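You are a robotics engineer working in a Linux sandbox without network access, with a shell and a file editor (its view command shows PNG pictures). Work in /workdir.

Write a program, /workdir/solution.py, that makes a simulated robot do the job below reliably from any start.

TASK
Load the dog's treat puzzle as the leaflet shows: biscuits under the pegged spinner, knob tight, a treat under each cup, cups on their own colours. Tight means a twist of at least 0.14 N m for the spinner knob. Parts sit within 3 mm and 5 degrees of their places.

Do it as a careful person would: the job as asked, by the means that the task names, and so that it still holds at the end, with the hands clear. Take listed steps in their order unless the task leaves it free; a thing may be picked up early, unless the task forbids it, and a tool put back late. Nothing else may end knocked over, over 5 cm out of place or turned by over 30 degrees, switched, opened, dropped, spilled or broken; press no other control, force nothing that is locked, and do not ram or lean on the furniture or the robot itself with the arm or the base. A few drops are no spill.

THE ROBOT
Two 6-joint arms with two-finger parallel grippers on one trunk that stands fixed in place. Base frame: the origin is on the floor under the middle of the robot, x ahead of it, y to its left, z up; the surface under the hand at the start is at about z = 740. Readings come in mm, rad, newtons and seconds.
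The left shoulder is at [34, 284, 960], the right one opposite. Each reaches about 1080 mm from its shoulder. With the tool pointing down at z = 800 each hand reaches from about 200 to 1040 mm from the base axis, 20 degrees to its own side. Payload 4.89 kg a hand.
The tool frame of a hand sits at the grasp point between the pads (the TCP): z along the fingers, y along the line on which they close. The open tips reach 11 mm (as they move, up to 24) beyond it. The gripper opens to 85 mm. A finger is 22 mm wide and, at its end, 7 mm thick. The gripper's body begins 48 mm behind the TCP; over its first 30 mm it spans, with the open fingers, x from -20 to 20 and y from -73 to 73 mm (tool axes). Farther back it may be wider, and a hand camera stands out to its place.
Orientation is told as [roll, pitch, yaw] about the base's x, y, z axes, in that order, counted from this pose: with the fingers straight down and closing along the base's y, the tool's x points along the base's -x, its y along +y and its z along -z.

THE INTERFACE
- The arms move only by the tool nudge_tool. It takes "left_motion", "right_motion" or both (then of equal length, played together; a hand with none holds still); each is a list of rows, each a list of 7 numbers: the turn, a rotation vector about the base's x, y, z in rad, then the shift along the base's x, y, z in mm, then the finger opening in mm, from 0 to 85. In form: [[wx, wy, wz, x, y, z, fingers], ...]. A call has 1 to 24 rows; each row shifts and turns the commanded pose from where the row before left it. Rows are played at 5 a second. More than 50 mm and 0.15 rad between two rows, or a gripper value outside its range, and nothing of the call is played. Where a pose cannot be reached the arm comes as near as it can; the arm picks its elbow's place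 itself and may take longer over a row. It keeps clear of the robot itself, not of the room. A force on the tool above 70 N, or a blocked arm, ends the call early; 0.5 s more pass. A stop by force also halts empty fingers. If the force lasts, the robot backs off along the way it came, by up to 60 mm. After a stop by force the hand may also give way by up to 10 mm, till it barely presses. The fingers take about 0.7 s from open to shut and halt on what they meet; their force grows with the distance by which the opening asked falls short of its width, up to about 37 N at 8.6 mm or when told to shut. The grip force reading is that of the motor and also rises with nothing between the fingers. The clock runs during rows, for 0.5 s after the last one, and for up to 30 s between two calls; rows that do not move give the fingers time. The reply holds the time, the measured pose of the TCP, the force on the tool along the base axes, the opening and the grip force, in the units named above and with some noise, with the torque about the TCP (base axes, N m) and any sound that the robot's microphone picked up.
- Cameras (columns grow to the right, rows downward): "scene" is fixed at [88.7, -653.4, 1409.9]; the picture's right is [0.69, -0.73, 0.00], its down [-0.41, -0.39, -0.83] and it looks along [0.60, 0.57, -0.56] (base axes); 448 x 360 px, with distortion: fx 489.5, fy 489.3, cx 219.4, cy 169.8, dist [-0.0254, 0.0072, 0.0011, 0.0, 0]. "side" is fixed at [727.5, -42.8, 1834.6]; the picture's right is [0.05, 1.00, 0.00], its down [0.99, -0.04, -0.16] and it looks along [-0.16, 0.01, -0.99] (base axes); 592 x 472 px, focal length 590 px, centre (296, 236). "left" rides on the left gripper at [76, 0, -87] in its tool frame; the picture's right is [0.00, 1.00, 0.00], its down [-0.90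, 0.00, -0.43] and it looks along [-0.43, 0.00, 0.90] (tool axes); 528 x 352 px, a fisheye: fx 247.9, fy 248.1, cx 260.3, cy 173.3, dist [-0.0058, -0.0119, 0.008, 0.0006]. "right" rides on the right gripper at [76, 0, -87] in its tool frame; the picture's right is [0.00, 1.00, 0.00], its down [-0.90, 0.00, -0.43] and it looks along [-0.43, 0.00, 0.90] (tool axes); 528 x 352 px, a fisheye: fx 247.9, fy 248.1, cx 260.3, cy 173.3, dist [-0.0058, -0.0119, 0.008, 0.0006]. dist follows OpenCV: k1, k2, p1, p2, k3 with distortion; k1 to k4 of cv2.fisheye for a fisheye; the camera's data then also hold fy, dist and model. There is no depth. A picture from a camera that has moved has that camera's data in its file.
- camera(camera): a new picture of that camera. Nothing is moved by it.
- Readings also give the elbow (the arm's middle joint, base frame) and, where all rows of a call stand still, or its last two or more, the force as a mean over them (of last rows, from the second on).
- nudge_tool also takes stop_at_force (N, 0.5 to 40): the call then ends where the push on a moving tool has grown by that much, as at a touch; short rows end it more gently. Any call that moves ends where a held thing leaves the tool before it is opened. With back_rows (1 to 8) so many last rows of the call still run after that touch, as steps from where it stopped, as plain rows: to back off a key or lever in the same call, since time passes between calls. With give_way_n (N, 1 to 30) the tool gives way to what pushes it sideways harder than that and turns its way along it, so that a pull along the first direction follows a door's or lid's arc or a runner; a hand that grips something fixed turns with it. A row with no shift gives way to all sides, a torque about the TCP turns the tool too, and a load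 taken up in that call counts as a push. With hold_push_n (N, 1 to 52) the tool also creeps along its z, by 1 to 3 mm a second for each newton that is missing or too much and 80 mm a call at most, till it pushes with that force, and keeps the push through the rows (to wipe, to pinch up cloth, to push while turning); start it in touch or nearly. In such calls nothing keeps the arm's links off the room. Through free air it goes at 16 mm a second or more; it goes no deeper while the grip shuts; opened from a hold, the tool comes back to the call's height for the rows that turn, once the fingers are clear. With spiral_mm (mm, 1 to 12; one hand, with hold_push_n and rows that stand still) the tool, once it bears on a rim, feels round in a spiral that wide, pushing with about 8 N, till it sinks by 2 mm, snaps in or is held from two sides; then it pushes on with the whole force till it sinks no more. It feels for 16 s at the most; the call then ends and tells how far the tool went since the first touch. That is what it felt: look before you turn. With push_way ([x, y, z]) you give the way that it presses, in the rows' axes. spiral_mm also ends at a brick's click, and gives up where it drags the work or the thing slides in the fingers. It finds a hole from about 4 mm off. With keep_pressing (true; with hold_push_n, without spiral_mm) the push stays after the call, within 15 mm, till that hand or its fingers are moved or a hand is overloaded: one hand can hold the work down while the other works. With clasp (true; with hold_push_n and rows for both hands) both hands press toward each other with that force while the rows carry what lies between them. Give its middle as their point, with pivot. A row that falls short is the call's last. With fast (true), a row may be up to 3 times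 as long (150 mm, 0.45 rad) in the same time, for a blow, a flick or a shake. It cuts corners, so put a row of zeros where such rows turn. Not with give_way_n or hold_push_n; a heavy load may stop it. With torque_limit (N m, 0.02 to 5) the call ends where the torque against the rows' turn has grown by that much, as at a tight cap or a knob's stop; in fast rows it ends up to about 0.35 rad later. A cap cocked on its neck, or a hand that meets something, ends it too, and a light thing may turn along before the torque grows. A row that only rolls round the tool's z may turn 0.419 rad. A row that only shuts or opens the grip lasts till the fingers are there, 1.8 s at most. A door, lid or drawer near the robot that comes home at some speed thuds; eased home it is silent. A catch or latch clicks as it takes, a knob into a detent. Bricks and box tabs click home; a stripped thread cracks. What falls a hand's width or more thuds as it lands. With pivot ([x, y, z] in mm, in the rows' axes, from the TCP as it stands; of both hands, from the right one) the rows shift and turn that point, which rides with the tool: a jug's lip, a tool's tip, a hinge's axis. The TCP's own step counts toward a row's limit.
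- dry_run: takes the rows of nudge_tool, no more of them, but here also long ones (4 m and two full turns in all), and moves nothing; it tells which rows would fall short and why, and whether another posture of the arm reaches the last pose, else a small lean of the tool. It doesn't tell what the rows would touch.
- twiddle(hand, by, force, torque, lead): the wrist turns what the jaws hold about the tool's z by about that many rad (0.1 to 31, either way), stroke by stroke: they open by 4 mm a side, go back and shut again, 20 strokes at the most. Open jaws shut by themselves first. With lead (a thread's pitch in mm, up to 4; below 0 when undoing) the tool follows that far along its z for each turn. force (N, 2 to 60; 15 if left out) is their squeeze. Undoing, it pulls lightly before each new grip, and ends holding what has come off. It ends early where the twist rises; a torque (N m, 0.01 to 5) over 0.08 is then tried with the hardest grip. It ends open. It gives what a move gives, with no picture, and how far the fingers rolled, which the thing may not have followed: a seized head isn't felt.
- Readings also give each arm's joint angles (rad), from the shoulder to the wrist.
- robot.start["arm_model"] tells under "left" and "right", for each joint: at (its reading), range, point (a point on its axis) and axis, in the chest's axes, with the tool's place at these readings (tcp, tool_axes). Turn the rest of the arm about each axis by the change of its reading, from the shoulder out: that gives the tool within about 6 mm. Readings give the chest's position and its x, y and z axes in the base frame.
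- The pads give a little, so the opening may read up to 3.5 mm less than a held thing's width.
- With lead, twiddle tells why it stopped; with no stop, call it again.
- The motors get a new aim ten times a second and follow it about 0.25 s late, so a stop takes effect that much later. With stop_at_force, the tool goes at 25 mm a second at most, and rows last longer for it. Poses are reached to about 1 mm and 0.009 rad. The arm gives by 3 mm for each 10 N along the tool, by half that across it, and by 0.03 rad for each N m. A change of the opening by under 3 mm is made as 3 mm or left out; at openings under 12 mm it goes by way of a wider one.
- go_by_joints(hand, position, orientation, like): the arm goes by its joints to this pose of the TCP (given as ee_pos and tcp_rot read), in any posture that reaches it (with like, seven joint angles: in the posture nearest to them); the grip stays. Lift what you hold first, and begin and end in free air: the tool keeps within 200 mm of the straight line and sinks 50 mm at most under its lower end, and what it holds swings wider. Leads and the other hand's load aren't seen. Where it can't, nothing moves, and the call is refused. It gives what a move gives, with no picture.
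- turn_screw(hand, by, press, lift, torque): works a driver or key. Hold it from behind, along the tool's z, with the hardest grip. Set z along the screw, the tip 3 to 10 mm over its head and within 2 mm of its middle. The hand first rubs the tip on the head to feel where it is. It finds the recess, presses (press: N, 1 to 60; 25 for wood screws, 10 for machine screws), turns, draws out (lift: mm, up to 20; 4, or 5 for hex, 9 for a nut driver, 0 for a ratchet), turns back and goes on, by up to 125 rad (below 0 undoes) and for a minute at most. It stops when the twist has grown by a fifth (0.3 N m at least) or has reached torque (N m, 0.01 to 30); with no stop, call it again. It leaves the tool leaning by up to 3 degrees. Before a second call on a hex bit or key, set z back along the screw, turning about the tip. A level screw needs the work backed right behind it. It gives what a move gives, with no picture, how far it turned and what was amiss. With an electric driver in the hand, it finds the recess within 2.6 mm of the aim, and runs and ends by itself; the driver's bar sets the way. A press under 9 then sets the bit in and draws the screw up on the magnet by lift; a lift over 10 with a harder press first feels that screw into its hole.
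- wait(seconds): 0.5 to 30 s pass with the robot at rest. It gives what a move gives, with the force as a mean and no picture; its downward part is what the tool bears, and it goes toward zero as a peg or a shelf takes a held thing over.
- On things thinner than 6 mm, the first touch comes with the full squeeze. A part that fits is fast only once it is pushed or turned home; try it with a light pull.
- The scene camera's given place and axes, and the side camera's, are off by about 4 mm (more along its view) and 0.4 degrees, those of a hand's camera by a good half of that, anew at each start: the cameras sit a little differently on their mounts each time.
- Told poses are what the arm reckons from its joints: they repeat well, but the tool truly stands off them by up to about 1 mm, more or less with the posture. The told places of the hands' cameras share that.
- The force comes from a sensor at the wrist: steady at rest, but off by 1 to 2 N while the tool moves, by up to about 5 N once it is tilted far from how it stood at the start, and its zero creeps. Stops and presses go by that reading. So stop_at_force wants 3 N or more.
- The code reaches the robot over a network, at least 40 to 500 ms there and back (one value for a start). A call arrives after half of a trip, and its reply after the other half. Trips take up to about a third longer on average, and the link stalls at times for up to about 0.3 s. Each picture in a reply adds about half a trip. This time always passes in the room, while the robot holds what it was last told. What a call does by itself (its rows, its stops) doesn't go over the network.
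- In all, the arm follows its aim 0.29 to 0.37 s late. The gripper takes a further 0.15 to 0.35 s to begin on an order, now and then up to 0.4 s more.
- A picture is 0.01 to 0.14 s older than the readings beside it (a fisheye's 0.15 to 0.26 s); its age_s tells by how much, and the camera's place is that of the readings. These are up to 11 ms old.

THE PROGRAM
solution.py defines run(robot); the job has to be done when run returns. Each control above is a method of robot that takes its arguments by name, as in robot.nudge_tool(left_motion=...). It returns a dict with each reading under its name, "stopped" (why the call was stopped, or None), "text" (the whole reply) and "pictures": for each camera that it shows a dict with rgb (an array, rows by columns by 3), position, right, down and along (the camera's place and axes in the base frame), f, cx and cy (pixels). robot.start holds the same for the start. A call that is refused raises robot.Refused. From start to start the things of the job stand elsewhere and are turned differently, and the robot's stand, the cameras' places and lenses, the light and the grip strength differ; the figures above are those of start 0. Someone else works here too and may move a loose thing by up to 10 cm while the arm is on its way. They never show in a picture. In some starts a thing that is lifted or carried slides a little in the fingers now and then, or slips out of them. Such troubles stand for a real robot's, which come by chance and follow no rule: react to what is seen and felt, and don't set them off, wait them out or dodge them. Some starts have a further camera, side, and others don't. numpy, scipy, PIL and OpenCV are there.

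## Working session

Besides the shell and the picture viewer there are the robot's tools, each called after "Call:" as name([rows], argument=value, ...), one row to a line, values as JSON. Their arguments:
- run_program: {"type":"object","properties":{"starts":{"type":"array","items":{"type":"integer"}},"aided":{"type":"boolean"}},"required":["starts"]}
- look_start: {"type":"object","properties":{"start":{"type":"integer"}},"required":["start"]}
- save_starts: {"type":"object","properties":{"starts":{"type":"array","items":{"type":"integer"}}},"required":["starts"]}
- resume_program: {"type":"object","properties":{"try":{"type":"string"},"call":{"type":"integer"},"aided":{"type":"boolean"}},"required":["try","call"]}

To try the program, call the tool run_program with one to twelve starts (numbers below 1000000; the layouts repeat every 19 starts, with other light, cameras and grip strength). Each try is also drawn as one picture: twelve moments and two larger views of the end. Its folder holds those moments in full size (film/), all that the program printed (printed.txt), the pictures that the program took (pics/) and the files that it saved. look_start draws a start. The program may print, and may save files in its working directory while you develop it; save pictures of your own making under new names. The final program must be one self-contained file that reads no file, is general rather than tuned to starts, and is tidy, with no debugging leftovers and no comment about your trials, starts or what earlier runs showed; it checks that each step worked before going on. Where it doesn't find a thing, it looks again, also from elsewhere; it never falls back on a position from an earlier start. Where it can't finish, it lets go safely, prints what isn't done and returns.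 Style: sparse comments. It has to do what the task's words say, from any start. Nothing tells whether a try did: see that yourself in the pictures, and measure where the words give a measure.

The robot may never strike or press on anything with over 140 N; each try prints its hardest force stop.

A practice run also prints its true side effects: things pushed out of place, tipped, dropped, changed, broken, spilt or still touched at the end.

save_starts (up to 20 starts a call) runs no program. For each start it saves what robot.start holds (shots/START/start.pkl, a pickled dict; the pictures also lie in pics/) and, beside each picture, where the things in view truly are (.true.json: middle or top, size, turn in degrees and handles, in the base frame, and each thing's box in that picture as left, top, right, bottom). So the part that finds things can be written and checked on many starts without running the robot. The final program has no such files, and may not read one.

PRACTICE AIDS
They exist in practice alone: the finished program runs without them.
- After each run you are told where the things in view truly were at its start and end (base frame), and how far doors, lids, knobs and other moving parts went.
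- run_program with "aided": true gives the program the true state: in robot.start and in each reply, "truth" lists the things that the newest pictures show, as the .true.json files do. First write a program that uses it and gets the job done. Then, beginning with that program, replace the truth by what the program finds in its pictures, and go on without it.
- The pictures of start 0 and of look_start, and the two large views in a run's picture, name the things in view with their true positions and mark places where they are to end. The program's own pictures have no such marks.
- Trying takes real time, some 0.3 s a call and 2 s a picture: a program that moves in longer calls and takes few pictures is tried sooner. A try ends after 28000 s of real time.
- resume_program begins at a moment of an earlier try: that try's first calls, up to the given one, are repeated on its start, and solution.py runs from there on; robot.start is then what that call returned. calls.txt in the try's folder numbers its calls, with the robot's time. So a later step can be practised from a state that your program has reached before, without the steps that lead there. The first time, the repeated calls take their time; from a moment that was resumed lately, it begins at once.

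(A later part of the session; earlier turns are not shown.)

```bash
cd /workdir; cat dev/parts/f_plan.py dev/parts/g_job.py
```

```text
# ---------------------------------------------------------------- planning

# Where the pads can bear: heading of the grip, width, places along the part, lowest and highest point.
FLANKS = {"biscuit": [(PI / 2, 45.7, (-4, 4), -8, 8), (0, 20.3, (16.7,), -8, 8), (0, 20.3, (-16.7,), -8, 8)],
          "spinner": [(0, 36, (-8, -4, 0, 4, 8), -7, 7)], "knob": [(0, 29.8, (0,), -4.5, 9.5)],
          "peg": [(0, 16, (0,), 2.7, 22.5)], "treat": [(0, 20, (0,), -6.6, 6.6)],
          **{colour: [(0, 41.4, (0,), -10, 15)] for colour in CUPS}}
LEANS = [0.0, PI] + [s * a for a in (0.15, 0.3, 0.45, 0.6, 0.8, 1.0, 1.3, 1.57, 2.0, 2.4) for s in (-1, 1)]
TURNS = np.array([spin(k * PI / 12) for k in range(24)])
APPROACH_PLAY, RELEASE_PLAY = 13.0, 8.0
# How far a part may fall when it is let go over its place.
DROPS = {"biscuit": 9.5, "treat": 4.5, **{colour: 1.0 for colour in CUPS}}


class Grips:
    """Tool poses in a part's frame: each row is one grip, repeated around the part's axis."""

    def __init__(self, kind, turn, width, places, low, high):
        flank = lattice(places, [0], np.linspace(low, high, 40))
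        turns = TURNS[::12] if kind in BONES else TURNS
        rows = []
        for lean, across, depth in product(LEANS, (0, -4, 4, -7.5, 7.5), (-4.5, -3, -1.5, 0, 1.5, 3, 5, 7.5)):
            tip = tool_pose(flank.mean(0), 0, lean) @ shift(across, 0, depth)
            x, _, z = apply(inv(tip), flank).T
            held = (abs(x) < 9.5) & (z < 0)
            bite = min(np.ptp(flank[held, 2]), 1.4 * -z[held].min()) if held.any() else 0
            if bite > 4.2 and (kind != "spinner" or abs(lean) < 0.7):
                cost = 20 / bite + (x[held].mean() / 5) ** 2 + 0.02 * abs(across) + abs(np.mean(places)) / 6
                rows.append((turns @ spin(turn) @ tip @ shift(z=-tip_reach(width)), cost, lean == across == 0))
        self.width = width
        self.poses, self.cost, self.axial = map(np.array, zip(*rows))


@lru_cache(None)
def grips_of(kind):
    return [Grips(kind, *flank) for flank in FLANKS[kind]]


class Move:
    """An arm, its grip on a part, and where the part goes: into a slot or down on the mat."""

    def __init__(self, cost=np.inf, arm=None, width=0.0, grip=None, goal=None, slot=None):
        self.cost, self.arm, self.width, self.grip, self.goal, self.slot = cost, arm, width, grip, goal, slot


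class Planner:
    """Chooses views and grips for one part among everything else on the table."""

    def __init__(self, arms, scene, thing=None, attempt=0):
        self.arms, self.scene, self.thing, self.attempt = arms, scene, thing, attempt
        self.ground = scene.ground(without=thing)
        self.dice = np.random.default_rng(attempt)

    def variety(self, *shape):
        """Random extra costs, so that a repeated attempt goes another way."""
        return min(self.attempt / 2, 2) * self.dice.random(shape)

    def rise(self, poses, points):
        """How far the hand must rise to be clear, by a tight, a fair and a wide margin."""
        parts = np.array_split(poses.astype(np.float32), len(poses) // 500 + 1)
        return np.hstack([self.ground.depth(apply(part, points), (1, 2, 3)) for part in parts])

    def rate(self, poses, width, play, slack):
        """Each arm's cost for tool poses, where the hand may have to stay up to slack mm higher."""
        flat = poses.reshape(-1, 4, 4)
        cost = np.array([arm.strain(flat) for arm in self.arms]) + 4 * flat[:, 2, 1] ** 2
        able = np.flatnonzero(np.isfinite(cost).any(0))
        if len(able):
            tight, fair, wide = self.rise(flat[able], hand_points(width, width + play))
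            rise = np.maximum(tight, min(slack, 0))
            crowding = 1.2 * (fair > rise + 0.5) + 0.3 * (wide > rise + 0.5) + 0.4 * np.maximum(tight, 0)
            cost[:, able] += np.where(tight > slack, np.inf, crowding)
        return cost.reshape(-1, *poses.shape[:-2])

    def best_move(self, take, grips, ends, width, slack, keyed=False):
        """Cheapest pair of a grip (with costs take) and a tool pose in ends that holds it the same way."""
        put = self.rate(ends, width, RELEASE_PLAY, slack)
        total = take + (put if keyed else put.min(2, keepdims=True))
        a, row, k = np.unravel_index(total.argmin(), total.shape)
        end = ends[row, k if keyed else put[a, row].argmin()]
        return Move(total[a, row, k], self.arms[a], width, grips[row, k], end @ inv(grips[row, k]))

    def free_spots(self, arms):
        """Open places on the mat that the arms reach with the fingers down, best first."""
        mat, radius = self.scene.mat, norm(self.thing.shape.points).max()
        room = cv2.distanceTransform(np.uint8(self.ground.maps[0] < mat[2, 3] + 3), cv2.DIST_L2, 5) * Ground.CELL
        spots = apply(mat, lattice(*(np.linspace(radius + 12 - h, h - radius - 12, int(h / 12)) for h in MAT_HALF), [0]))
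        room = room.ravel()[self.ground.index(spots)] - radius
        poses = np.array([tool_pose(spot + 30 * UP, 0) for spot in spots])
        cost = sum(np.minimum(arm.strain(poses), 6) for arm in arms) + norm(spots - self.thing.at) / 250 - np.minimum(room, 65) / 12
        chosen = []
        for k in np.argsort(cost):
            if room[k] > 8 and len(chosen) < 4 and all(norm(spots[k] - other) > 50 for other in chosen):
                chosen.append(spots[k])
        return chosen

    def relay(self, take, grips, width, arms):
        """Best move that sets the part down in the open: upright, or else on its side, not facing away."""
        spots = self.free_spots(arms)
        axis = np.eye(3)[0 if self.thing.kind in BONES else 1]
        for angle in (0, PI / 2, -PI / 2):
            rests = TURNS @ pose(turn=angle * axis)
            rests = shift(z=-apply(rests[0], self.thing.shape.points)[:, 2].min()) @ rests[rests[:, 0, 2] < 0.1]
            moves = [self.best_move(take, grips, shift(*spot) @ rests @ grips[:, :1], width, 2.0) for spot in spots]
            move = min(moves + [Move()], key=lambda m: m.cost)
            move.cost += 8 * (angle != 0)
            if np.isfinite(move.cost) or self.thing.T[2, 2] > 0.85:
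                break
        return move

    def as_it_hangs(self, arm):
        """Where to let go of a part that cannot be turned to lie flat: low over an open place."""
        T = self.thing.T
        for spot in self.free_spots([arm])[:1]:
            T = shift(*(spot - T[:3, 3])) @ T
        return shift(z=self.ground.depth(apply(T @ inv(arm.hold), arm.bulk()))[0] + 1) @ T

    def plan(self, slot):
        """The best way to bring the part to its slot, or else to a place where it is easier to take."""
        thing, options = self.thing, []
        for T in [thing.T] + [thing.T @ OVER] * int(thing.kind in REVERSIBLE and thing.T[2, 2] < 0.85):
            thing.T = T
            options.append((self.cheapest(slot), T))
        move, thing.T = min(options, key=lambda option: option[0].cost)
        return move if np.isfinite(move.cost) else None

    def cheapest(self, slot):
        kind, seat = slot.kind, self.scene.seat(slot)
        nearest = max(self.arms, key=lambda arm: arm.posture(tool_pose(seat[:3, 3], 0))[0])
        direct, options = [Move()], []
        for grips in grips_of(kind):
            take = self.rate(self.thing.T @ grips.poses, grips.width, APPROACH_PLAY, -1.2) + grips.cost[:, None]
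            take += self.variety(len(take), 1, take.shape[2]) + self.variety(take.shape[1], 1) / 2
            able = np.isfinite(take).any((0, 2))
            if able.any():
                options.append((take[:, able], grips.poses[able], grips.width))
            able &= grips.axial | (kind != "knob")
            if able.any():
                poses = grips.poses[able]
                direct.append(self.best_move(take[:, able], poses, seat @ poses, grips.width, DROPS.get(kind, -0.5), kind in CUPS))
        best = min(direct, key=lambda m: m.cost)
        best.slot = slot
        detour = {"peg": 15.0, "biscuit": 7.0}.get(kind, 5.0)
        for take, poses, width in options:
            if take.min() + detour < best.cost:
                move = self.relay(take, poses, width, [self.arms[take.min((1, 2)).argmin()], nearest])
                move.cost += detour
                best = min(best, move, key=lambda m: m.cost)
        return best

    def pinch(self, seat):
        """An arm and a tool pose over the part's place, closing along the line on which the part lies off."""
        grips, way = grips_of(self.thing.kind)[0], unit((self.thing.at - seat[:3, 3]) * [1, 1, 0])
        poses = shift(z=1) @ seat @ grips.poses
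        cost = self.rate(poses, grips.width, APPROACH_PLAY, -0.8) + grips.cost[:, None] - 15 * (poses[..., :3, 1] @ way) ** 2
        cost += np.reshape([arm.parked for arm in self.arms], (-1, 1, 1))
        a, row, k = np.unravel_index(cost.argmin(), cost.shape)
        if not np.isfinite(cost.min()):
            raise Trouble(f"no way to get at the {self.thing.kind}")
        return self.arms[a], poses[row, k], grips.width

    def way_out(self):
        """A short shift that brings the part into more open ground."""
        ways = circle(30, 0, n=16)
        points = apply(self.thing.T, self.thing.shape.skin)
        height = [self.ground.depth(points + share * ways[:, None], (3,))[0] for share in (0.5, 1, 1.5)]
        cost = np.mean(height, 0) + norm(self.thing.at + ways - self.scene.mat[:3, 3]) / 20 + 5 * self.variety(16)
        return shift(*ways[cost.argmin()])

    def viewpoints(self, point, arms):
        """An arm and two tool poses from which it sees the point well."""
        options = []
        for arm, yaw in product(arms, (0, -0.7, 0.7, -1.4, 1.4, -2.1, 2.1)):
            extra = self.variety() + 0.5 * arm.parked
            for lean, ahead in product((0, 0.15, 0.3, 0.45, 0.6), (0, 0.25)):
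                pair = np.array([arm.view_pose(point, yaw, lean, 195 + 40 * lean, ahead, side) for side in (-0.42, 0.42)])
                lift = np.maximum(self.headroom(pair, hand_points(OPEN, OPEN)), 0)
                pair[:, 2, 3] += lift
                rays = unit(apply(pair, [LENS]) - point)
                hidden = self.ground.depth(point + rays * np.arange(10, 120, 4)[:, None], (1,))[0] > 0
                cost = arm.strain(pair).mean() + 3 * hidden.sum() + 6 * (1 - rays[..., 2]).mean() + lift.mean() / 25
                options.append((cost + extra, arm, pair))
        cost, arm, pair = min(options, key=lambda option: option[0])
        if not np.isfinite(cost):
            raise Trouble("that place is out of reach")
        return arm, pair

    def sighting_poses(self, arm, above):
        """A pose to either side of a hovering one, from which the camera sees past the held part."""
        across = unit(above[:3, 1] * [1, 1, 0])
        back = np.cross(across, UP)
        options = []
        for side in (-1, 1):
            poses = np.array([shift(*(x * back + side * y * across)) @ above for x, y in ((45, 60), (20, 65), (0, 70), (-25, 70))])
            poses[:, 2, 3] += np.maximum(self.headroom(poses, arm.bulk()), 0)
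            cost = arm.strain(poses) + 0.3 * np.arange(4) + norm(apply(poses, [LENS])[:, 0, :2] - self.scene.base[:2, 3]) / 120
            options.append((cost.min(), poses[cost.argmin()]))
        return [T for cost, T in sorted(options, key=lambda option: option[0]) if np.isfinite(cost)] or [above]

    def headroom(self, poses, points):
        """How far poses must rise for the points to pass over everything, even a part not yet seen."""
        points = apply(poses, points)
        return np.maximum(self.ground.depth(points, (3,))[0] + 10, self.scene.table + 66 - points[..., 2].min(-1))


# ---------------------------------------------------------------- the job

THREAD_PITCH, THREAD_LENGTH, TIGHTENING = 1.25, 7.5, 0.25
# Height over its place from which a part is let down.
ENTRY = {"biscuit": 22, "spinner": 31, "knob": 17, "peg": 32, "treat": 15, **{colour: 23 for colour in CUPS}}
# How far the fingers close under the width of food, from the first try to the last.
SQUEEZES = {"biscuit": (0.6, 0.9, 1.3, 1.8, 2.4, 3.0), "treat": (0.8, 1.0, 1.4, 1.9, 2.4, 3.0)}
ATTEMPTS = 9


class Job:
    def __init__(self, robot):
        self.robot, self.reading = robot, robot.start
        self.arms = [Arm(self, name) for name in HANDS]
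        self.scene = Scene()
        self.attempt = 0
        self.knob_tight = False

    def call(self, name, **arguments):
        try:
            self.reading = getattr(self.robot, name)(**arguments)
        except self.robot.Refused as refusal:
            raise Trouble(f"refused: {refusal}")
        note("   call", name, self.reading["stopped"]) if self.reading["stopped"] and "as much as" not in self.reading["stopped"] else 0
        return self.reading["stopped"]

    def planner(self, thing=None):
        return Planner(self.arms, self.scene, thing, self.attempt)

    # -------- getting about

    def travel(self, arm, *targets):
        """Goes to the first target over the top of everything, then straight through the others."""
        for other in self.arms:
            if other is not arm and not other.parked:
                self.park(other)
        self.fly(arm, *targets)

    def fly(self, arm, target, *more):
        arm.parked = False
        z = 1000.0
        if self.scene.holder:
            path = np.array([arm.T] + arm.between(arm.T, target, 12))
            z = (path[:, 2, 3] + self.planner().headroom(path, arm.bulk())).max()
        ends = [arm.within_reach(raised(T, z)) for T in (arm.T, target)]
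        arm.go(*[end for end, T in zip(ends, (arm.T, target)) if z > T[2, 3] + 1], target, *more)

    def park(self, arm):
        self.fly(arm, tool_pose((480, arm.side * 500, 1000), 0))
        arm.parked = True

    # -------- looking

    def survey(self, sweep=0):
        """Pictures of the whole table; each sweep takes them from other places."""
        views = []
        for arm in self.arms:
            for x, y in ([(620, 230), (740, 230), (850, 230)], [(560, 420), (820, 420), (800, 60), (560, 60)])[sweep % 2]:
                self.travel(arm, arm.within_reach(tool_pose((x, arm.side * y, 1040), -0.5 * arm.side * (sweep // 2))))
                views.append(arm.look())
        return views

    def close_up(self, point, thing=None):
        arm, pair = self.planner(thing).viewpoints(point, [arm for arm in self.arms if not arm.held])
        arm.opening = OPEN
        views = []
        for T in sorted(pair, key=lambda T: norm(T[:3, 3] - arm.T[:3, 3])):
            self.travel(arm, T)
            views.append(arm.look())
        return views

    def calibrate(self, arm):
        """Feels the height of the base, then corrects the camera's mount on views of it."""
        scene = self.scene
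        spots = [tool_pose(at + tip_reach(0) * UP, 0) for at in apply(scene.base, lattice([-120, -40, 50], [-60, 60], [0]))]
        crowding = self.planner().rise(np.array(spots), hand_points(0, 0))[2]
        spot = spots[np.argmin(arm.strain(np.array(spots)) + crowding)]
< truncated lines 283-405 >
...OARSE, tool[:3, :3]) for S in starts), key=lambda pair: pair[1])
        note("wide", thing.kind, better, (inv(tool) @ slid)[:3, 3] - arm.hold[:3, 3], np.degrees(rotvec(inv(tool) @ slid @ inv(arm.hold))))
        in_sight = score > 0.45 or better > 0.45 and norm(slid[:3, 3] - start[:3, 3]) < 14
        if arm.read("grasp_force") < 6 and not (thing.kind in SOFT and in_sight):
            thing.T = shift(z=self.scene.ground().depth(apply(start, thing.shape.skin))[0]) @ start
            self.scene.things.append(thing)
            arm.held = None
            return False
        if better > score + 0.15:
            T, thing.level = slid, False
        if thing.kind in CUPS:
            turned, paw = read_paw(T, [view])
            note("paw", paw, np.degrees(heading(inv(T) @ turned)))
            T = turned if paw > 0.75 else T
        arm.hold = inv(tool) @ T
        view.blind |= view.stencil([apply(T, solid) for solid in thing.shape.solids], 3)
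        return True

    def release(self, arm):
        """Opens the fingers a little and draws them up clear of the part."""
        thing, arm.held = arm.held, None
        if thing:
            thing.T = arm.T @ arm.hold
            self.scene.things.append(thing)
        arm.fingers(arm.read("grip_width") + RELEASE_PLAY)
        arm.go(arm.within_reach(shift(*35 * retreat(arm.T)) @ arm.T), step=12)

    def set_down(self, arm, goal):
        kind = arm.held.kind
        self.travel(arm, shift(z=25) @ goal @ inv(arm.hold))
        if not self.holds(arm, arm.look()):
            raise Trouble(f"the {kind} slipped out")
        arm.go(shift(z=12) @ goal @ inv(arm.hold))
        arm.feel(shift(z=0.3 if kind in SOFT else -8) @ goal @ inv(arm.hold), 3.5, 1.5)
        self.release(arm)

    def way_in(self, slot, local):
        """The part's poses on its way into the slot: above it first, seated last."""
        scene = self.scene
        seat = scene.base @ local
        if slot.kind != "peg":
            return [shift(z=ENTRY[slot.kind]) @ seat, seat]
        # The peg enters the spinner's hole wherever that is, and swings it over the hole in the base.
        post = scene.base @ shift(POST)
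        turn = wrap(heading(inv(post) @ scene.slot_of("spinner").thing.T), PI)
        swing = [post @ spin(a) @ inv(post) @ seat for a in np.linspace(turn, 0, int(abs(turn) / 0.15) + 2)]
        return [shift(z=ENTRY["peg"]) @ swing[0]] + [shift(z=17) @ T for T in swing] + [seat]

    def take_aim(self, arm, slot, local):
        """Looks at the held part and at its place; where that has shifted, from the other side too."""
        scene, hold, views = self.scene, arm.hold, []
        expected = scene.seat(slot)[:3, 3]
        for T in self.planner().sighting_poses(arm, self.way_in(slot, local)[0] @ inv(hold)):
            self.travel(arm, T)
            views.append(arm.look())
            if not self.holds(arm, views[-1]):
                raise Trouble(f"the {slot.kind} slipped out")
            found = scene.refit_base(views)
            if found and norm((scene.seat(slot)[:3, 3] - expected)[:2]) < 1.2:
                break
        if not found:
            self.relocate_base()
        slide = inv(hold) @ arm.hold
        if self.attempt < 4 and (norm(slide[:3, 3]) > 4 or slide[2, 2] < np.cos(0.1)):
            raise Trouble(f"the {slot.kind} has slid in the fingers")
        if slot.kind == "peg":
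            self.follow_spinner(views)

    def insert(self, arm, move):
        slot, kind = move.slot, move.slot.kind
        local = inv(self.scene.base) @ move.goal
        for attempt in range(3):
            self.take_aim(arm, slot, local)
            above, *way, seat = [T @ inv(arm.hold) for T in self.way_in(slot, local)]
            rise = max(self.planner().rise(seat[None], hand_points(move.width, move.width + RELEASE_PLAY))[0, 0], 0)
            if rise > DROPS.get(kind, 0) + 2:
                raise Trouble(f"the {kind} sits too high in the fingers")
            self.travel(arm, above)
            arm.trim(above)
            if all(self.ease_in(arm, T, kind, attempt > 0) for T in way):
                short = THREAD_LENGTH if kind == "knob" else rise + 0.5 * (kind in SOFT)
                if self.ease_in(arm, shift(z=short) @ seat, kind, attempt > 0, 0 if kind in SOFT or rise > 0 else 2.5):
                    return self.tighten(arm) if kind == "knob" else self.release(arm)
            arm.go(raised(arm.T, above[2, 3]), step=8)
        raise Trouble(f"the {kind} does not go into its place")

    def ease_in(self, arm, target, kind, search, beyond=0.0):
        """Lowers the held part to a pose by feel; with search, it feels around for a hole that it missed."""
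        snug = kind in ("spinner", "knob", "peg")
        arm.feel(shift(z=-beyond) @ target, 7 if snug else 4, 2)
        if arm.T[2, 3] > target[2, 3] + 2 and snug and search:
            arm.play(arm.pause(3), hold_push_n=10, spiral_mm=4, push_way=[0, 0, -1])
            arm.feel(shift(z=-beyond) @ raised(arm.T, target[2, 3]), 7, 2)
        note("ease", kind, arm.T[:3, 3] - target[:3, 3], arm.read("contact_force"), arm.read("grasp_force"))
        if kind not in SOFT and arm.read("grasp_force") < 6:
            raise Trouble(f"the {kind} slipped out")
        return arm.T[2, 3] < target[2, 3] + 2

    def tighten(self, arm):
        """Screws the knob down; one that binds early or never takes is taken off again."""
        tight, grip = False, arm.opening
        # The thread has to catch under a light push before the fingers first let go.
        rolled = float(np.clip(arm.posture(arm.T)[2] + 2.7, 0, 2))
        arm.play(arm.pause(3) + arm.rows([arm.T @ spin(rolled)], 2) + arm.pause(), hold_push_n=4, push_way=[0, 0, -1])
        note("started", arm.T[:3, 3], rolled, arm.read("contact_force"))
        knob, arm.held = arm.held, None
        for _ in range(5):
            stopped = self.call("twiddle", hand=arm.name, by=20, force=15, torque=TIGHTENING, lead=THREAD_PITCH)
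            note("twiddle", arm.T[:3, 3], self.reading["fingers rolled"], self.reading["strokes"], arm.read("grip_width"))
            rolled += abs(self.reading["fingers rolled"])
            tight = "torque asked for" in (stopped or "")
            if tight or rolled > 55 or arm.read("grip_width") < 10:
                break
        self.knob_tight = tight and rolled * THREAD_PITCH / (2 * PI) > THREAD_LENGTH - 2.5
        if self.knob_tight:
            arm.opening = float(arm.read("grip_width"))
            return arm.go(shift(z=45) @ arm.T)
        for _ in range(5):
            if self.call("twiddle", hand=arm.name, by=-20, force=15, torque=2 * TIGHTENING, lead=-THREAD_PITCH):
                break
        arm.fingers(grip)
        arm.held = knob
        self.lift(arm)
        raise Trouble("the knob did not run down its thread")

    def drag(self, thing, motion, turns):
        """Slides a part along under the shut fingertips; far out, under their edge."""
        top = (*thing.at[:2], apply(thing.T, thing.shape.points)[:, 2].max())
        poses = np.array([tool_pose(top, heading(thing.T) + turn, lean) @ shift(-11 * (lean > 0), 0, -tip_reach(0))
                          for turn in turns for lean in (0, 0.3, 0.55)])
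        cost = self.planner(thing).rate(np.array([poses, motion @ poses]), 0, 0, 4).sum(1) + 40 * (1 + poses[:, 2, 2])
        a, k = np.unravel_index((cost + [[arm.parked] for arm in self.arms]).argmin(), cost.shape)
        if not np.isfinite(cost.min()):
            raise Trouble(f"no way to get at the {thing.kind}")
        arm = self.arms[a]
        arm.opening = 0.0
        self.travel(arm, shift(z=12) @ poses[k])
        arm.feel(shift(z=2.5) @ poses[k], 4, 2)
        arm.feel(shift(z=-3) @ poses[k], 3, 0.4)
        note("drag touch", arm.T[2, 3] - poses[k][2, 3], arm.read("contact_force"))
        end = raised(motion @ arm.T, arm.T[2, 3])
        rows = arm.rows([end], max(norm(end[:3, 3] - arm.T[:3, 3]) / 16, 0.6))
        arm.play(arm.pause(3) + rows + arm.pause(2), hold_push_n=3, push_way=[0, 0, -1])
        arm.go(shift(z=15) @ arm.T, step=4)

    def centre(self, thing, seat):
        """Closes the fingers gently around a treat's place, which pushes the treat to the middle."""
        arm, target, width = self.planner(thing).pinch(seat)
        arm.opening = width + APPROACH_PLAY
        self.travel(arm, shift(*20 * retreat(target)) @ target)
        if arm.feel(target, 4, 2) > 2:
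            raise Trouble(f"the fingers met something beside the {thing.kind}")
        arm.trim(target)
        arm.grip(width, SQUEEZES[thing.kind][0])
        note("centre", target[:3, 3] - seat[:3, 3], target[:3, 2], arm.T[:3, 3] - target[:3, 3], arm.read("grip_width"), arm.read("grasp_force"))
        self.release(arm)

    # -------- checking

    def seated(self, slot, views):
        """The part's pose if the views show it in its slot, else None."""
        seat, shape = self.scene.seat(slot), FITTED[slot.kind]
        ground = self.scene.ground(without=slot.thing)
        turns = np.arange(-5, 5) * PI / 10 if slot.kind == "spinner" else [0.0]
        slack = (3, 3, 3, 0.03, 0.03, 0.3)
        T, score = max((fit(shape, seat @ spin(a), views, slack, (8, 5, 3, 2, 1.5), ground=ground) for a in turns), key=lambda pair: pair[1])
        off = inv(seat) @ T
        note("seated", slot.kind, score, off[:3, 3], np.degrees(rotvec(off)))
        if score < 0.45 or abs(off[2, 3]) > 2.8 or off[2, 2] < np.cos(0.1) or norm(off[:2, 3]) > 5:
            return None
        return fit(shape, seat @ pose((*off[:2, 3], 0), (0, 0, heading(off))), views, FLAT, (2, 1.5), ground=ground)[0]

    def follow_spinner(self, views):
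        slot = self.scene.slot_of("spinner")
        T = self.seated(slot, views)
        if T is not None:
            slot.thing.T = T

    def inspect(self, slot):
        """Looks whether the slot holds its part, and centres food that lies off."""
        scene, kind = self.scene, slot.kind
        for nudges in range(5):
            scene.things = [thing for thing in scene.things if thing not in scene.lying_in(slot)]
            views = self.close_up(scene.seat(slot)[:3, 3] + 12 * UP)
            if not scene.refit_base(views, Thing(kind, scene.seat(slot)).solids()):
                self.relocate_base()
            T = self.seated(slot, views)
            if T is None or kind == "knob" and not self.knob_tight:
                break
            T, paw = read_paw(T, views) if kind in CUPS else (T, 0.0)
            off = inv(scene.seat(slot)) @ T
            aside, turned = norm(off[:2, 3]), abs(np.degrees(heading(off)))
            note("off", kind, off[:2, 3], np.degrees(heading(off)), paw)
            leeway = min(1 + 0.1 * nudges + 0.25 * self.attempt, 1.45)
            if kind == "biscuit" and self.attempt < 4 and (aside > 1.8 * leeway or turned > 3 * leeway):
                self.drag(Thing(kind, T), scene.seat(slot) @ inv(T), (0, PI))
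                continue
            if kind == "treat" and self.attempt < 4 and aside > 1.7 * leeway:
                self.centre(Thing(kind, T), scene.seat(slot))
                continue
            if self.attempt > 3 or aside < 2.65 and (paw < 0.75 or turned < 4):
                slot.thing = Thing(kind, T)
            break
        if kind in ("knob", "peg"):
            self.follow_spinner(views)
        scene.update(views)
        return slot.thing is not None

    # -------- the steps

    def recover(self):
        """Puts down what is held, if anything, and draws the hands clear."""
        for arm in self.arms:
            if arm.held and self.holds(arm, arm.look()):
                thing = arm.held
                thing.T = arm.T @ arm.hold
                take = np.where([other is arm for other in self.arms], 0, np.inf)[:, None, None]
                move = self.planner(thing).relay(take, inv(arm.hold)[None, None], float(arm.read("grip_width")), [arm])
                self.set_down(arm, move.goal if move.arm and np.isfinite(move.cost) else self.planner(thing).as_it_hangs(arm))
            elif arm.T[2, 3] < self.scene.table + 100:
                self.release(arm)

    def bring(self, slot):
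        skip = self.attempt // 3
        for _ in range(5):
            thing = self.locate(slot, skip)
            move, skip = self.planner(thing).plan(slot), 0
            if move is None:
                if apply(thing.T, thing.shape.points)[:, 2].max() < self.scene.floor(thing.at[None])[0] + 1:
                    raise Trouble(f"no way to grip the {thing.kind}")
                self.drag(thing, self.planner(thing).way_out(), np.arange(8) * PI / 4)
                continue
            note("move", thing.kind, move.arm.name, move.cost, "direct" if move.slot else "relay", move.width, thing.level, move.grip[:3, 3], move.grip[:3, 2])
            self.pick(thing, move)
            if move.slot:
                return self.insert(move.arm, move)
            self.set_down(move.arm, move.goal)

    def fill(self, slot, first=0):
        for self.attempt in range(first, ATTEMPTS):
            try:
                if self.attempt or self.scene.lying_in(slot):
                    self.recover()
                    if self.inspect(slot):
                        return
                self.bring(slot)
                if self.inspect(slot):
                    return
            except MISHAPS as trouble:
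                print("Trying again:", trouble)
        raise Hopeless(f"the {slot.kind} could not be put in its place")

    def review(self):
        """A last look at the parts that still show; returns the slots that seem amiss."""
        scene, amiss = self.scene, []
        self.attempt = 0
        for kinds, at in ((CUPS, (*COLLARS[1], 20)), (("knob", "peg"), (PEG_HOLE, 0, 20))):
            views = self.close_up(apply(scene.base, [at])[0])
            scene.refit_base(views)
            amiss += [slot for slot in scene.slots if slot.kind in kinds and self.seated(slot, views) is None]
        return amiss

    def work(self):
        self.prepare()
        for slot in self.scene.slots:
            self.fill(slot)
        for slot in self.review():
            slot.thing = None
            self.fill(slot, 1)

    def withdraw(self):
        for self.attempt in range(3):
            try:
                self.recover()
                for arm in self.arms:
                    if not arm.parked:
                        self.park(arm)
                return
            except MISHAPS as trouble:
                print("Could not withdraw:", trouble)


def run(robot):
    job = Job(robot)
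    try:
        job.work()
        print("The puzzle is loaded.")
    except (Hopeless, *MISHAPS) as trouble:
        missing = [slot.kind for slot in job.scene.slots if not slot.thing] if job.scene.slots else ["everything"]
        print(f"Stopped: {trouble}. Not done: {', '.join(missing) or 'the last check'}.")
    finally:
        job.withdraw()
```

```bash
cd /workdir; cat dev/parts/a_geom.py dev/parts/b_models.py dev/parts/d_arm.py
```

```text
"""Loads the dog's treat puzzle: biscuits, spinner, knob, peg, treats, cups.

Parts are found with the hand cameras by fitting outline models. Poses are 4x4 matrices in mm.
"""
from functools import lru_cache
from itertools import product

import cv2
import numpy as np
from scipy import ndimage
from scipy.spatial.transform import Rotation

PI = np.pi
UP = np.array([0.0, 0.0, 1.0])
HANDS = ("left", "right")


class Trouble(Exception):
    """A step did not work, but may be tried again."""


class Hopeless(Exception):
    """The job cannot go on."""


# A degenerate picture or plan counts as a failed step, too.
MISHAPS = (Trouble, ArithmeticError, LookupError, ValueError, cv2.error)


def note(*items):
    print(*(np.round(i, 2) if isinstance(i, (float, np.floating, np.ndarray)) else i for i in items))


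# ---------------------------------------------------------------- geometry

def pose(at=(0, 0, 0), turn=(0, 0, 0)):
    T = np.eye(4)
    T[:3, :3] = Rotation.from_rotvec(np.array(turn, float)).as_matrix()
    T[:3, 3] = at
    return T


def shift(x=0.0, y=0.0, z=0.0):
    return pose((x, y, z))


def spin(angle):
    return pose(turn=(0, 0, angle))


def inv(T):
    return np.linalg.inv(T)


def apply(T, points):
    return np.asarray(points) @ np.swapaxes(T[..., :3, :3], -1, -2) + T[..., None, :3, 3]


def rotvec(T):
    return Rotation.from_matrix(T[:3, :3]).as_rotvec()


def norm(v):
    return np.linalg.norm(v, axis=-1)


def unit(v):
    return v / (norm(v)[..., None] + 1e-12)


def wrap(angle, period=2 * PI):
    return (angle + period / 2) % period - period / 2


def heading(T):
    return np.arctan2(T[1, 0], T[0, 0])


def circle(r, z, x=0.0, y=0.0, n=48, ry=None):
    a = np.arange(n) * 2 * PI / n
    return np.c_[x + r * np.cos(a), y + (ry or r) * np.sin(a), np.full(n, float(z))]


def lathe(profile, x=0.0, y=0.0):
    return np.vstack([circle(r, z, x, y) for r, z in profile])


def oblong(hx, hy, z, x=0.0, corner=0.01):
    a = np.linspace(0, PI / 2, 5)
    return np.vstack([np.c_[x + sx * (hx - corner) + corner * np.cos(a + k * PI / 2),
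                            sy * (hy - corner) + corner * np.sin(a + k * PI / 2), np.full(5, float(z))]
                      for k, (sx, sy) in enumerate([(1, 1), (-1, 1), (-1, -1), (1, -1)])])


def lattice(xs, ys, zs):
    return np.array([(x, y, z) for x in xs for y in ys for z in zs], float)


# ---------------------------------------------------------------- models

class Shape:
    """Convex solids with their colours, and marks (loop, +1 if light or -1 if dark) on faces."""

    def __init__(self, solids, colours, marks=(), step=1.5, slab=False):
        self.solids, self.marks, self.step, self.slab = solids, marks, step, slab
        self.colours = [colours] * len(solids) if isinstance(colours, str) else colours
        self.points = np.vstack(solids)
        self.skin = np.vstack([self.points[::7] * [s, s, 1] for s in (1, 0.6, 0.3)])
        self.core = np.ptp(self.points, axis=0).min() / 2


def bone(colour, half, x, y, r, waist, holes=(), step=1.5, bevels=(0.01, 0.4)):
    profile = [(bevels[0], -half), (0, bevels[0] - half), (0, half - bevels[1]), (bevels[1], half)]
    lobes = [lathe([(r - inset, z) for inset, z in profile], a * x, b * y) for a in (-1, 1) for b in (-1, 1)]
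    bar = np.vstack([lattice([-x, x], [inset - waist, waist - inset], [z]) for inset, z in profile])
    marks = [(circle(radius, s * half, at), -1) for at, radius in holes for s in (-1, 1)]
    return Shape(lobes + [bar], colour, marks, step)


def cup(colour):
    return Shape([lathe([(20.9, -18), (20.5, 15.2), (18.3, 18)])], colour, step=2)


def base_shape(collars):
    slab = np.vstack([oblong(140, 88, z, corner=12) for z in (-BASE_HEIGHT, -0.4)])
    rings = [lathe([(16.6, 0), (16.6, 8.7), (15.2, 10)], *at) for at in COLLARS]
    post = [lathe([(7, 0), (7, 14), (6, 15)], POST), lathe([(3.8, 15), (3.8, 25.2), (3, 26)], POST)]
    marks = [(oblong(13.05, 26, 0, x, 1), -1) for x in WELLS] + [(circle(5.15, 0, PEG_HOLE), -1)]
    return Shape([slab] + rings + post, ["base", *collars, "knob", "knob"], marks, 2.5, slab=True)


# The frames of base and mat lie in the middle of their top faces; the base's x points to the collars.
BASE_HEIGHT = 28.0
POST, PEG_HOLE, WELLS = -40.0, -8.0, (-96.0, 16.0)
COLLARS = [(98.0, 55.0), (98.0, 0.0), (98.0, -55.0)]
MAT_HALF, MAT_THICKNESS, TABLE_HEIGHT = (380.0, 145.0), 8.0, 740.0
HOLDER, LEAFLET_FOOT, LEAFLET_SLOPE = (189.4, 95.2, 10.0), 175.0, 2.2
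CUPS = ("blue", "orange", "red")
BONES = ("biscuit", "spinner")
REVERSIBLE = (*BONES, "treat")
SOFT = ("biscuit", "treat")
COUNTS = {"biscuit": 2, "spinner": 1, "knob": 1, "peg": 1, "treat": 3, "blue": 1, "orange": 1, "red": 1}
SHAPES = {
    "biscuit": bone("biscuit", 8, 16.55, 4.0, 6.15, 6.3, step=1.2, bevels=(1.2, 0.6)),
    "spinner": bone("spinner", 7, 56, 15, 20.9, 18, [(0, 7.3), (-32, 5.15), (32, 5.15)], 2.5),
    "knob": Shape([lathe([(11, -11), (11, -5.5)]), lathe([(13.9, -5.5), (14.9, -4.5), (14.9, 9.9), (13.8, 11)])],
                  "knob", [(circle(4.5, -11), -1)]),
    "peg": Shape([lathe([(3.5, -24.5), (4.5, -23.3), (4.5, 2.7)]), lathe([(8, 2.7), (8, 22.5), (6, 24.5)])], "peg"),
    "treat": Shape([lathe([(8.1, -8.5), (10, -6.6), (10, 6.6), (8.1, 8.5)])], "treat", step=1.0),
    "holder": Shape([lathe([(12, -10), (12, 9), (11, 10)])], "wood", [(circle(5, 10), -1)]),
    "mat": Shape([np.vstack([oblong(*MAT_HALF, z, corner=12) for z in (-MAT_THICKNESS, 0)])], "grey", step=8),
    "leaflet": Shape([np.vstack([lattice([-210, 210], [y, y + 1], [z]) for y, z in ((0, 0), (134, 265))])], "grey", step=6),
    **{colour: cup(colour) for colour in CUPS},
}
# Against the spinner the knob cannot be mistaken for wood, so its colour may range more widely.
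FITTED = {**SHAPES, "knob": Shape(SHAPES["knob"].solids, "cream", SHAPES["knob"].marks)}
# Least and greatest area that a part shows, in square mm.
SILHOUETTES = {"biscuit": (650, 1150), "spinner": (6000, 9500), "knob": (560, 900), "peg": (200, 640),
               "treat": (310, 450), **{colour: (1350, 2000) for colour in CUPS}}
PAW = [(0, -4.3, 5.8, 5.0)] + [(s * x, y, 2.5, 3.2) for s in (-1, 1) for x, y in ((2.85, 6.4), (7.9, 2.0))]
KNOB_TOP = lathe([(r, 11) for r in (1, 4, 7)])
PAW_GRID = lattice(*[np.linspace(-14, 14, 71)] * 2, [18]).reshape(71, 71, 3)

# Chroma (red-green, green-blue) from pale to deep, and its spread, once the mat is balanced to grey.
COLOURS = {"grey": ((0, 0), (0.001, 0), 0.06), "wood": ((0.04, 0.07), (0.085, 0.11), 0.03),
           "knob": ((0.008, 0.06), (0.032, 0.088), 0.021), "spinner": ((0.035, 0.21), (0.11, 0.32), 0.06),
           "biscuit": ((0.135, 0.12), (0.19, 0.16), 0.03), "treat": ((0.16, 0.058), (0.26, 0.09), 0.03),
           "orange": ((0.23, 0.14), (0.3, 0.21), 0.035), "red": ((0.28, 0.018), (0.46, 0.02), 0.04),
           "blue": ((-0.08, -0.15), (-0.14, -0.24), 0.06), "peg": ((0.095, -0.16), (0.13, -0.24), 0.06),
           "base": ((-0.14, 0), (-0.3, 0.005), 0.05), "cream": ((0.006, 0.045), (0.06, 0.11), 0.045)}
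GLARE = {"orange": (0.11, 0.09), "red": (0.17, 0.01), "blue": (-0.05, -0.1), "knob": (0.006, 0.04)}

DOWN, OVER = np.diag([-1.0, 1.0, -1.0, 1.0]), np.diag([1.0, -1.0, -1.0, 1.0])
LENS = np.array([76.0, 0.0, -87.0])
OPEN = 85.0


def tip_reach(opening):
    """How far the fingertips stand beyond the TCP."""
    return np.sqrt(57.5 ** 2 - (opening / 2 - 5.5) ** 2) - 33.0


def finger_blocks(opening):
    """Fingers, links and palm as point sets in the tool frame, each spanning a convex block."""
    tip, face = tip_reach(opening), opening / 2

    def block(half, lower, upper):
        rims = [lattice(np.linspace(-half, half, 5), np.linspace(y0, y1, 3), [z]) for y0, y1, z in (lower, upper)]
        return np.linspace(*rims, int(abs(upper[2] - lower[2]) / 6) + 2).reshape(-1, 3)

    side = [block(11, (face, face + 7, tip), (face, face + 15, tip - 36)),
            block(13.5, (face + 1, face + 16, tip - 37), (face + 3, face + 32, tip - 54)),
            block(19.5, (face + 1, face + 32, tip - 46), (6, 62, -85))]
    return side + [b * [1, -1, 1] for b in side] + [block(22, (-36, 36, -70), (-36, 36, -80))]


@lru_cache(None)
def hand_points(least, most):
    """The whole hand with its camera and wrist, swept between two openings."""
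    blocks = finger_blocks(least)[0:4:3] + finger_blocks(most)
    camera = lattice(np.linspace(30, 102, 7), np.linspace(-22, 22, 5), [-76, -100, -130])
    wrist = [circle(46, z, n=16) for z in (-95, -130, -170)] + [circle(65, z, n=16) for z in (-210, -290)]
    return np.vstack([*blocks, camera, *wrist]).astype(np.float32)


# ---------------------------------------------------------------- arms

def tool_pose(at, yaw, lean=0.0):
    """Fingers down, turned by yaw; a positive lean points them away from the camera's side."""
    return pose(at, (0, 0, yaw)) @ pose(turn=(0, -lean, 0)) @ DOWN


def raised(T, z):
    return shift(z=z - T[2, 3]) @ T


def retreat(T):
    """The steepest way up that runs along the pads."""
    return unit(UP - T[:3, 1] * T[2, 1])


class Arm:
    def __init__(self, job, name):
        self.job, self.name = job, name
        self.side = 1 if name == "left" else -1
        start = job.robot.start
        model = start["arm_model"][name]
        points, across = np.array(model["point"]), np.array(model["axis"][1])
        self.shoulder = points[0] + start["chest position"]
        self.offset = (points[6] - points[0]) @ across
        roll = np.array(model["axis"][6])
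        wrist = points[6] + roll * ((points[5] - points[6]) @ roll)
        links = np.diff(np.vstack([points[[1, 3, 4]], wrist, model["tcp"]]), axis=0)
        upper, fore, self.wrist, self.last_link = norm(links - np.outer(links @ across, across))
        self.length = upper + fore
        self.camera = Camera()
        self.opening, self.parked = OPEN, False
        self.held = self.hold = None

    def read(self, what):
        return np.array(self.job.reading[f"{self.name}_{what}"])

    @property
    def T(self):
        return pose(self.read("ee_pos"), Rotation.from_euler("xyz", self.read("tcp_rot")).as_rotvec()) @ DOWN

    def posture(self, T):
        """Spare reach, direction of the arm's plane and the hand's yaw against that plane."""
        z = T[..., :3, 2]
        w = T[..., :3, 3] - self.last_link * z - self.shoulder
        out = np.arctan2(w[..., 1], w[..., 0]) - np.arcsin(np.clip(self.offset / norm(w[..., :2]), -1, 1))
        across = np.stack([-np.sin(out), np.cos(out), 0 * out], -1)
        spare = self.length - norm(w - self.offset * across - self.wrist * unit(np.cross(z, across)))
        yaw = np.arctan2(-T[..., 1, 0] - T[..., 0, 1], T[..., 1, 1] - T[..., 0, 0])
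        return spare, out, wrap(yaw - out)

    def strain(self, T):
        """Cost of holding these tool poses; infinite where the arm cannot."""
        spare, _, yaw = self.posture(T)
        lean = np.arccos(np.clip(-T[..., 2, 2], -1, 1))
        across = np.clip(-self.side * T[..., 1, 3] - 100, 0, None)
        cost = np.clip(30 - spare, 0, None) / 12 + 0.15 * yaw ** 2 + 1.5 * lean ** 2 + across / 100
        return np.where((spare > 8) & (abs(yaw) < 2.8 - 0.5 * lean) & (lean < 1.25), cost, np.inf)

    def coordinates(self, T):
        _, out, yaw = self.posture(T)
        return np.r_[T[:3, 3], rotvec(T @ DOWN @ spin(-out - yaw)), out + yaw]

    def between(self, start, end, step):
        """Poses on the way from start to end, with the wrist turning the way its stop allows."""
        a, b = self.coordinates(start), self.coordinates(end)
        n = int(np.ceil(max(norm(b[:3] - a[:3]) / step, (norm(b[3:6] - a[3:6]) + abs(b[6] - a[6])) / 0.135, 1)))
        return [pose(c[:3], c[3:6]) @ spin(c[6]) @ DOWN for c in np.linspace(a, b, n + 1)[1:]]

    def within_reach(self, T):
        for _ in range(4):
            spare, out, _ = self.posture(T)
            T = shift(np.cos(out) * min(spare - 5, 0), np.sin(out) * min(spare - 5, 0)) @ T
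        return T

    def rows(self, targets, step):
        rows, last = [], self.T
        for target in targets:
            for T in self.between(last, target, step):
                rows.append([*rotvec(T @ inv(last)).tolist(), *(T[:3, 3] - last[:3, 3]).tolist(), self.opening])
                last = T
        return rows

    def play(self, rows, **options):
        for i in range(0, len(rows), 24):
            stopped = self.job.call("nudge_tool", **{self.name + "_motion": rows[i:i + 24]}, **options)
            if stopped:
                return stopped
        return None

    def pause(self, n=1):
        return [[0, 0, 0, 0, 0, 0, self.opening]] * n

    def go(self, *targets, step=45.0):
        """Moves through free air and checks the arrival."""
        for _ in range(3):
            stopped = self.play(self.rows(targets, step) + self.pause())
            if stopped:
                raise Trouble(f"{self.name} arm: {stopped}")
            miss = inv(targets[-1]) @ self.T
            if norm(miss[:3, 3]) < 3 and norm(rotvec(miss)) < 0.03:
                return
            targets = targets[-1:]
        raise Trouble(f"{self.name} arm fell short")

    def trim(self, target):
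        """Takes out what is left of the way to a pose that has nearly been reached."""
        miss = inv(target) @ self.T
        if norm(miss[:3, 3]) > 0.5 or norm(rotvec(miss)) > 0.008:
            self.play(self.rows([target], 2) + self.pause())

    def feel(self, target, force=4.0, step=2.5):
        """Moves slowly until something is touched; returns the way that is left."""
        self.play(self.rows([target], step), stop_at_force=force)
        return norm(target[:3, 3] - self.T[:3, 3])

    def fingers(self, opening):
        self.opening = float(np.clip(opening, 0, OPEN))
        self.play(self.pause(3))
        return float(self.read("grip_width"))

    def grip(self, width, squeeze):
        """Closes to squeeze mm under a part's width, with the shortest run-up; tells whether the width is right."""
        self.fingers(width - squeeze + 3.4)
        return abs(self.fingers(width - squeeze) - width) < 3.5

    def bulk(self):
        """Points of the hand and of what it holds, in the tool frame."""
        points = hand_points(self.opening, self.opening)
        return np.vstack([points, apply(self.hold, self.held.shape.skin)]) if self.held else points

    def look(self):
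        picture = self.job.robot.camera(camera=self.name)["pictures"][self.name]
        return View(picture, self.camera, self.T, float(self.read("grip_width")))

    def view_pose(self, point, yaw, lean, distance, ahead=0.25, side=0.0):
        """Tool pose from which the camera sees the point, clear of the fingers."""
        T = tool_pose((0, 0, 0), self.posture(tool_pose(point, 0))[1] + yaw, lean)
        T[:3, 3] = point - T[:3, :3] @ (LENS + distance * unit(np.array([-np.sin(ahead), side, np.cos(ahead)])))
        return T
```

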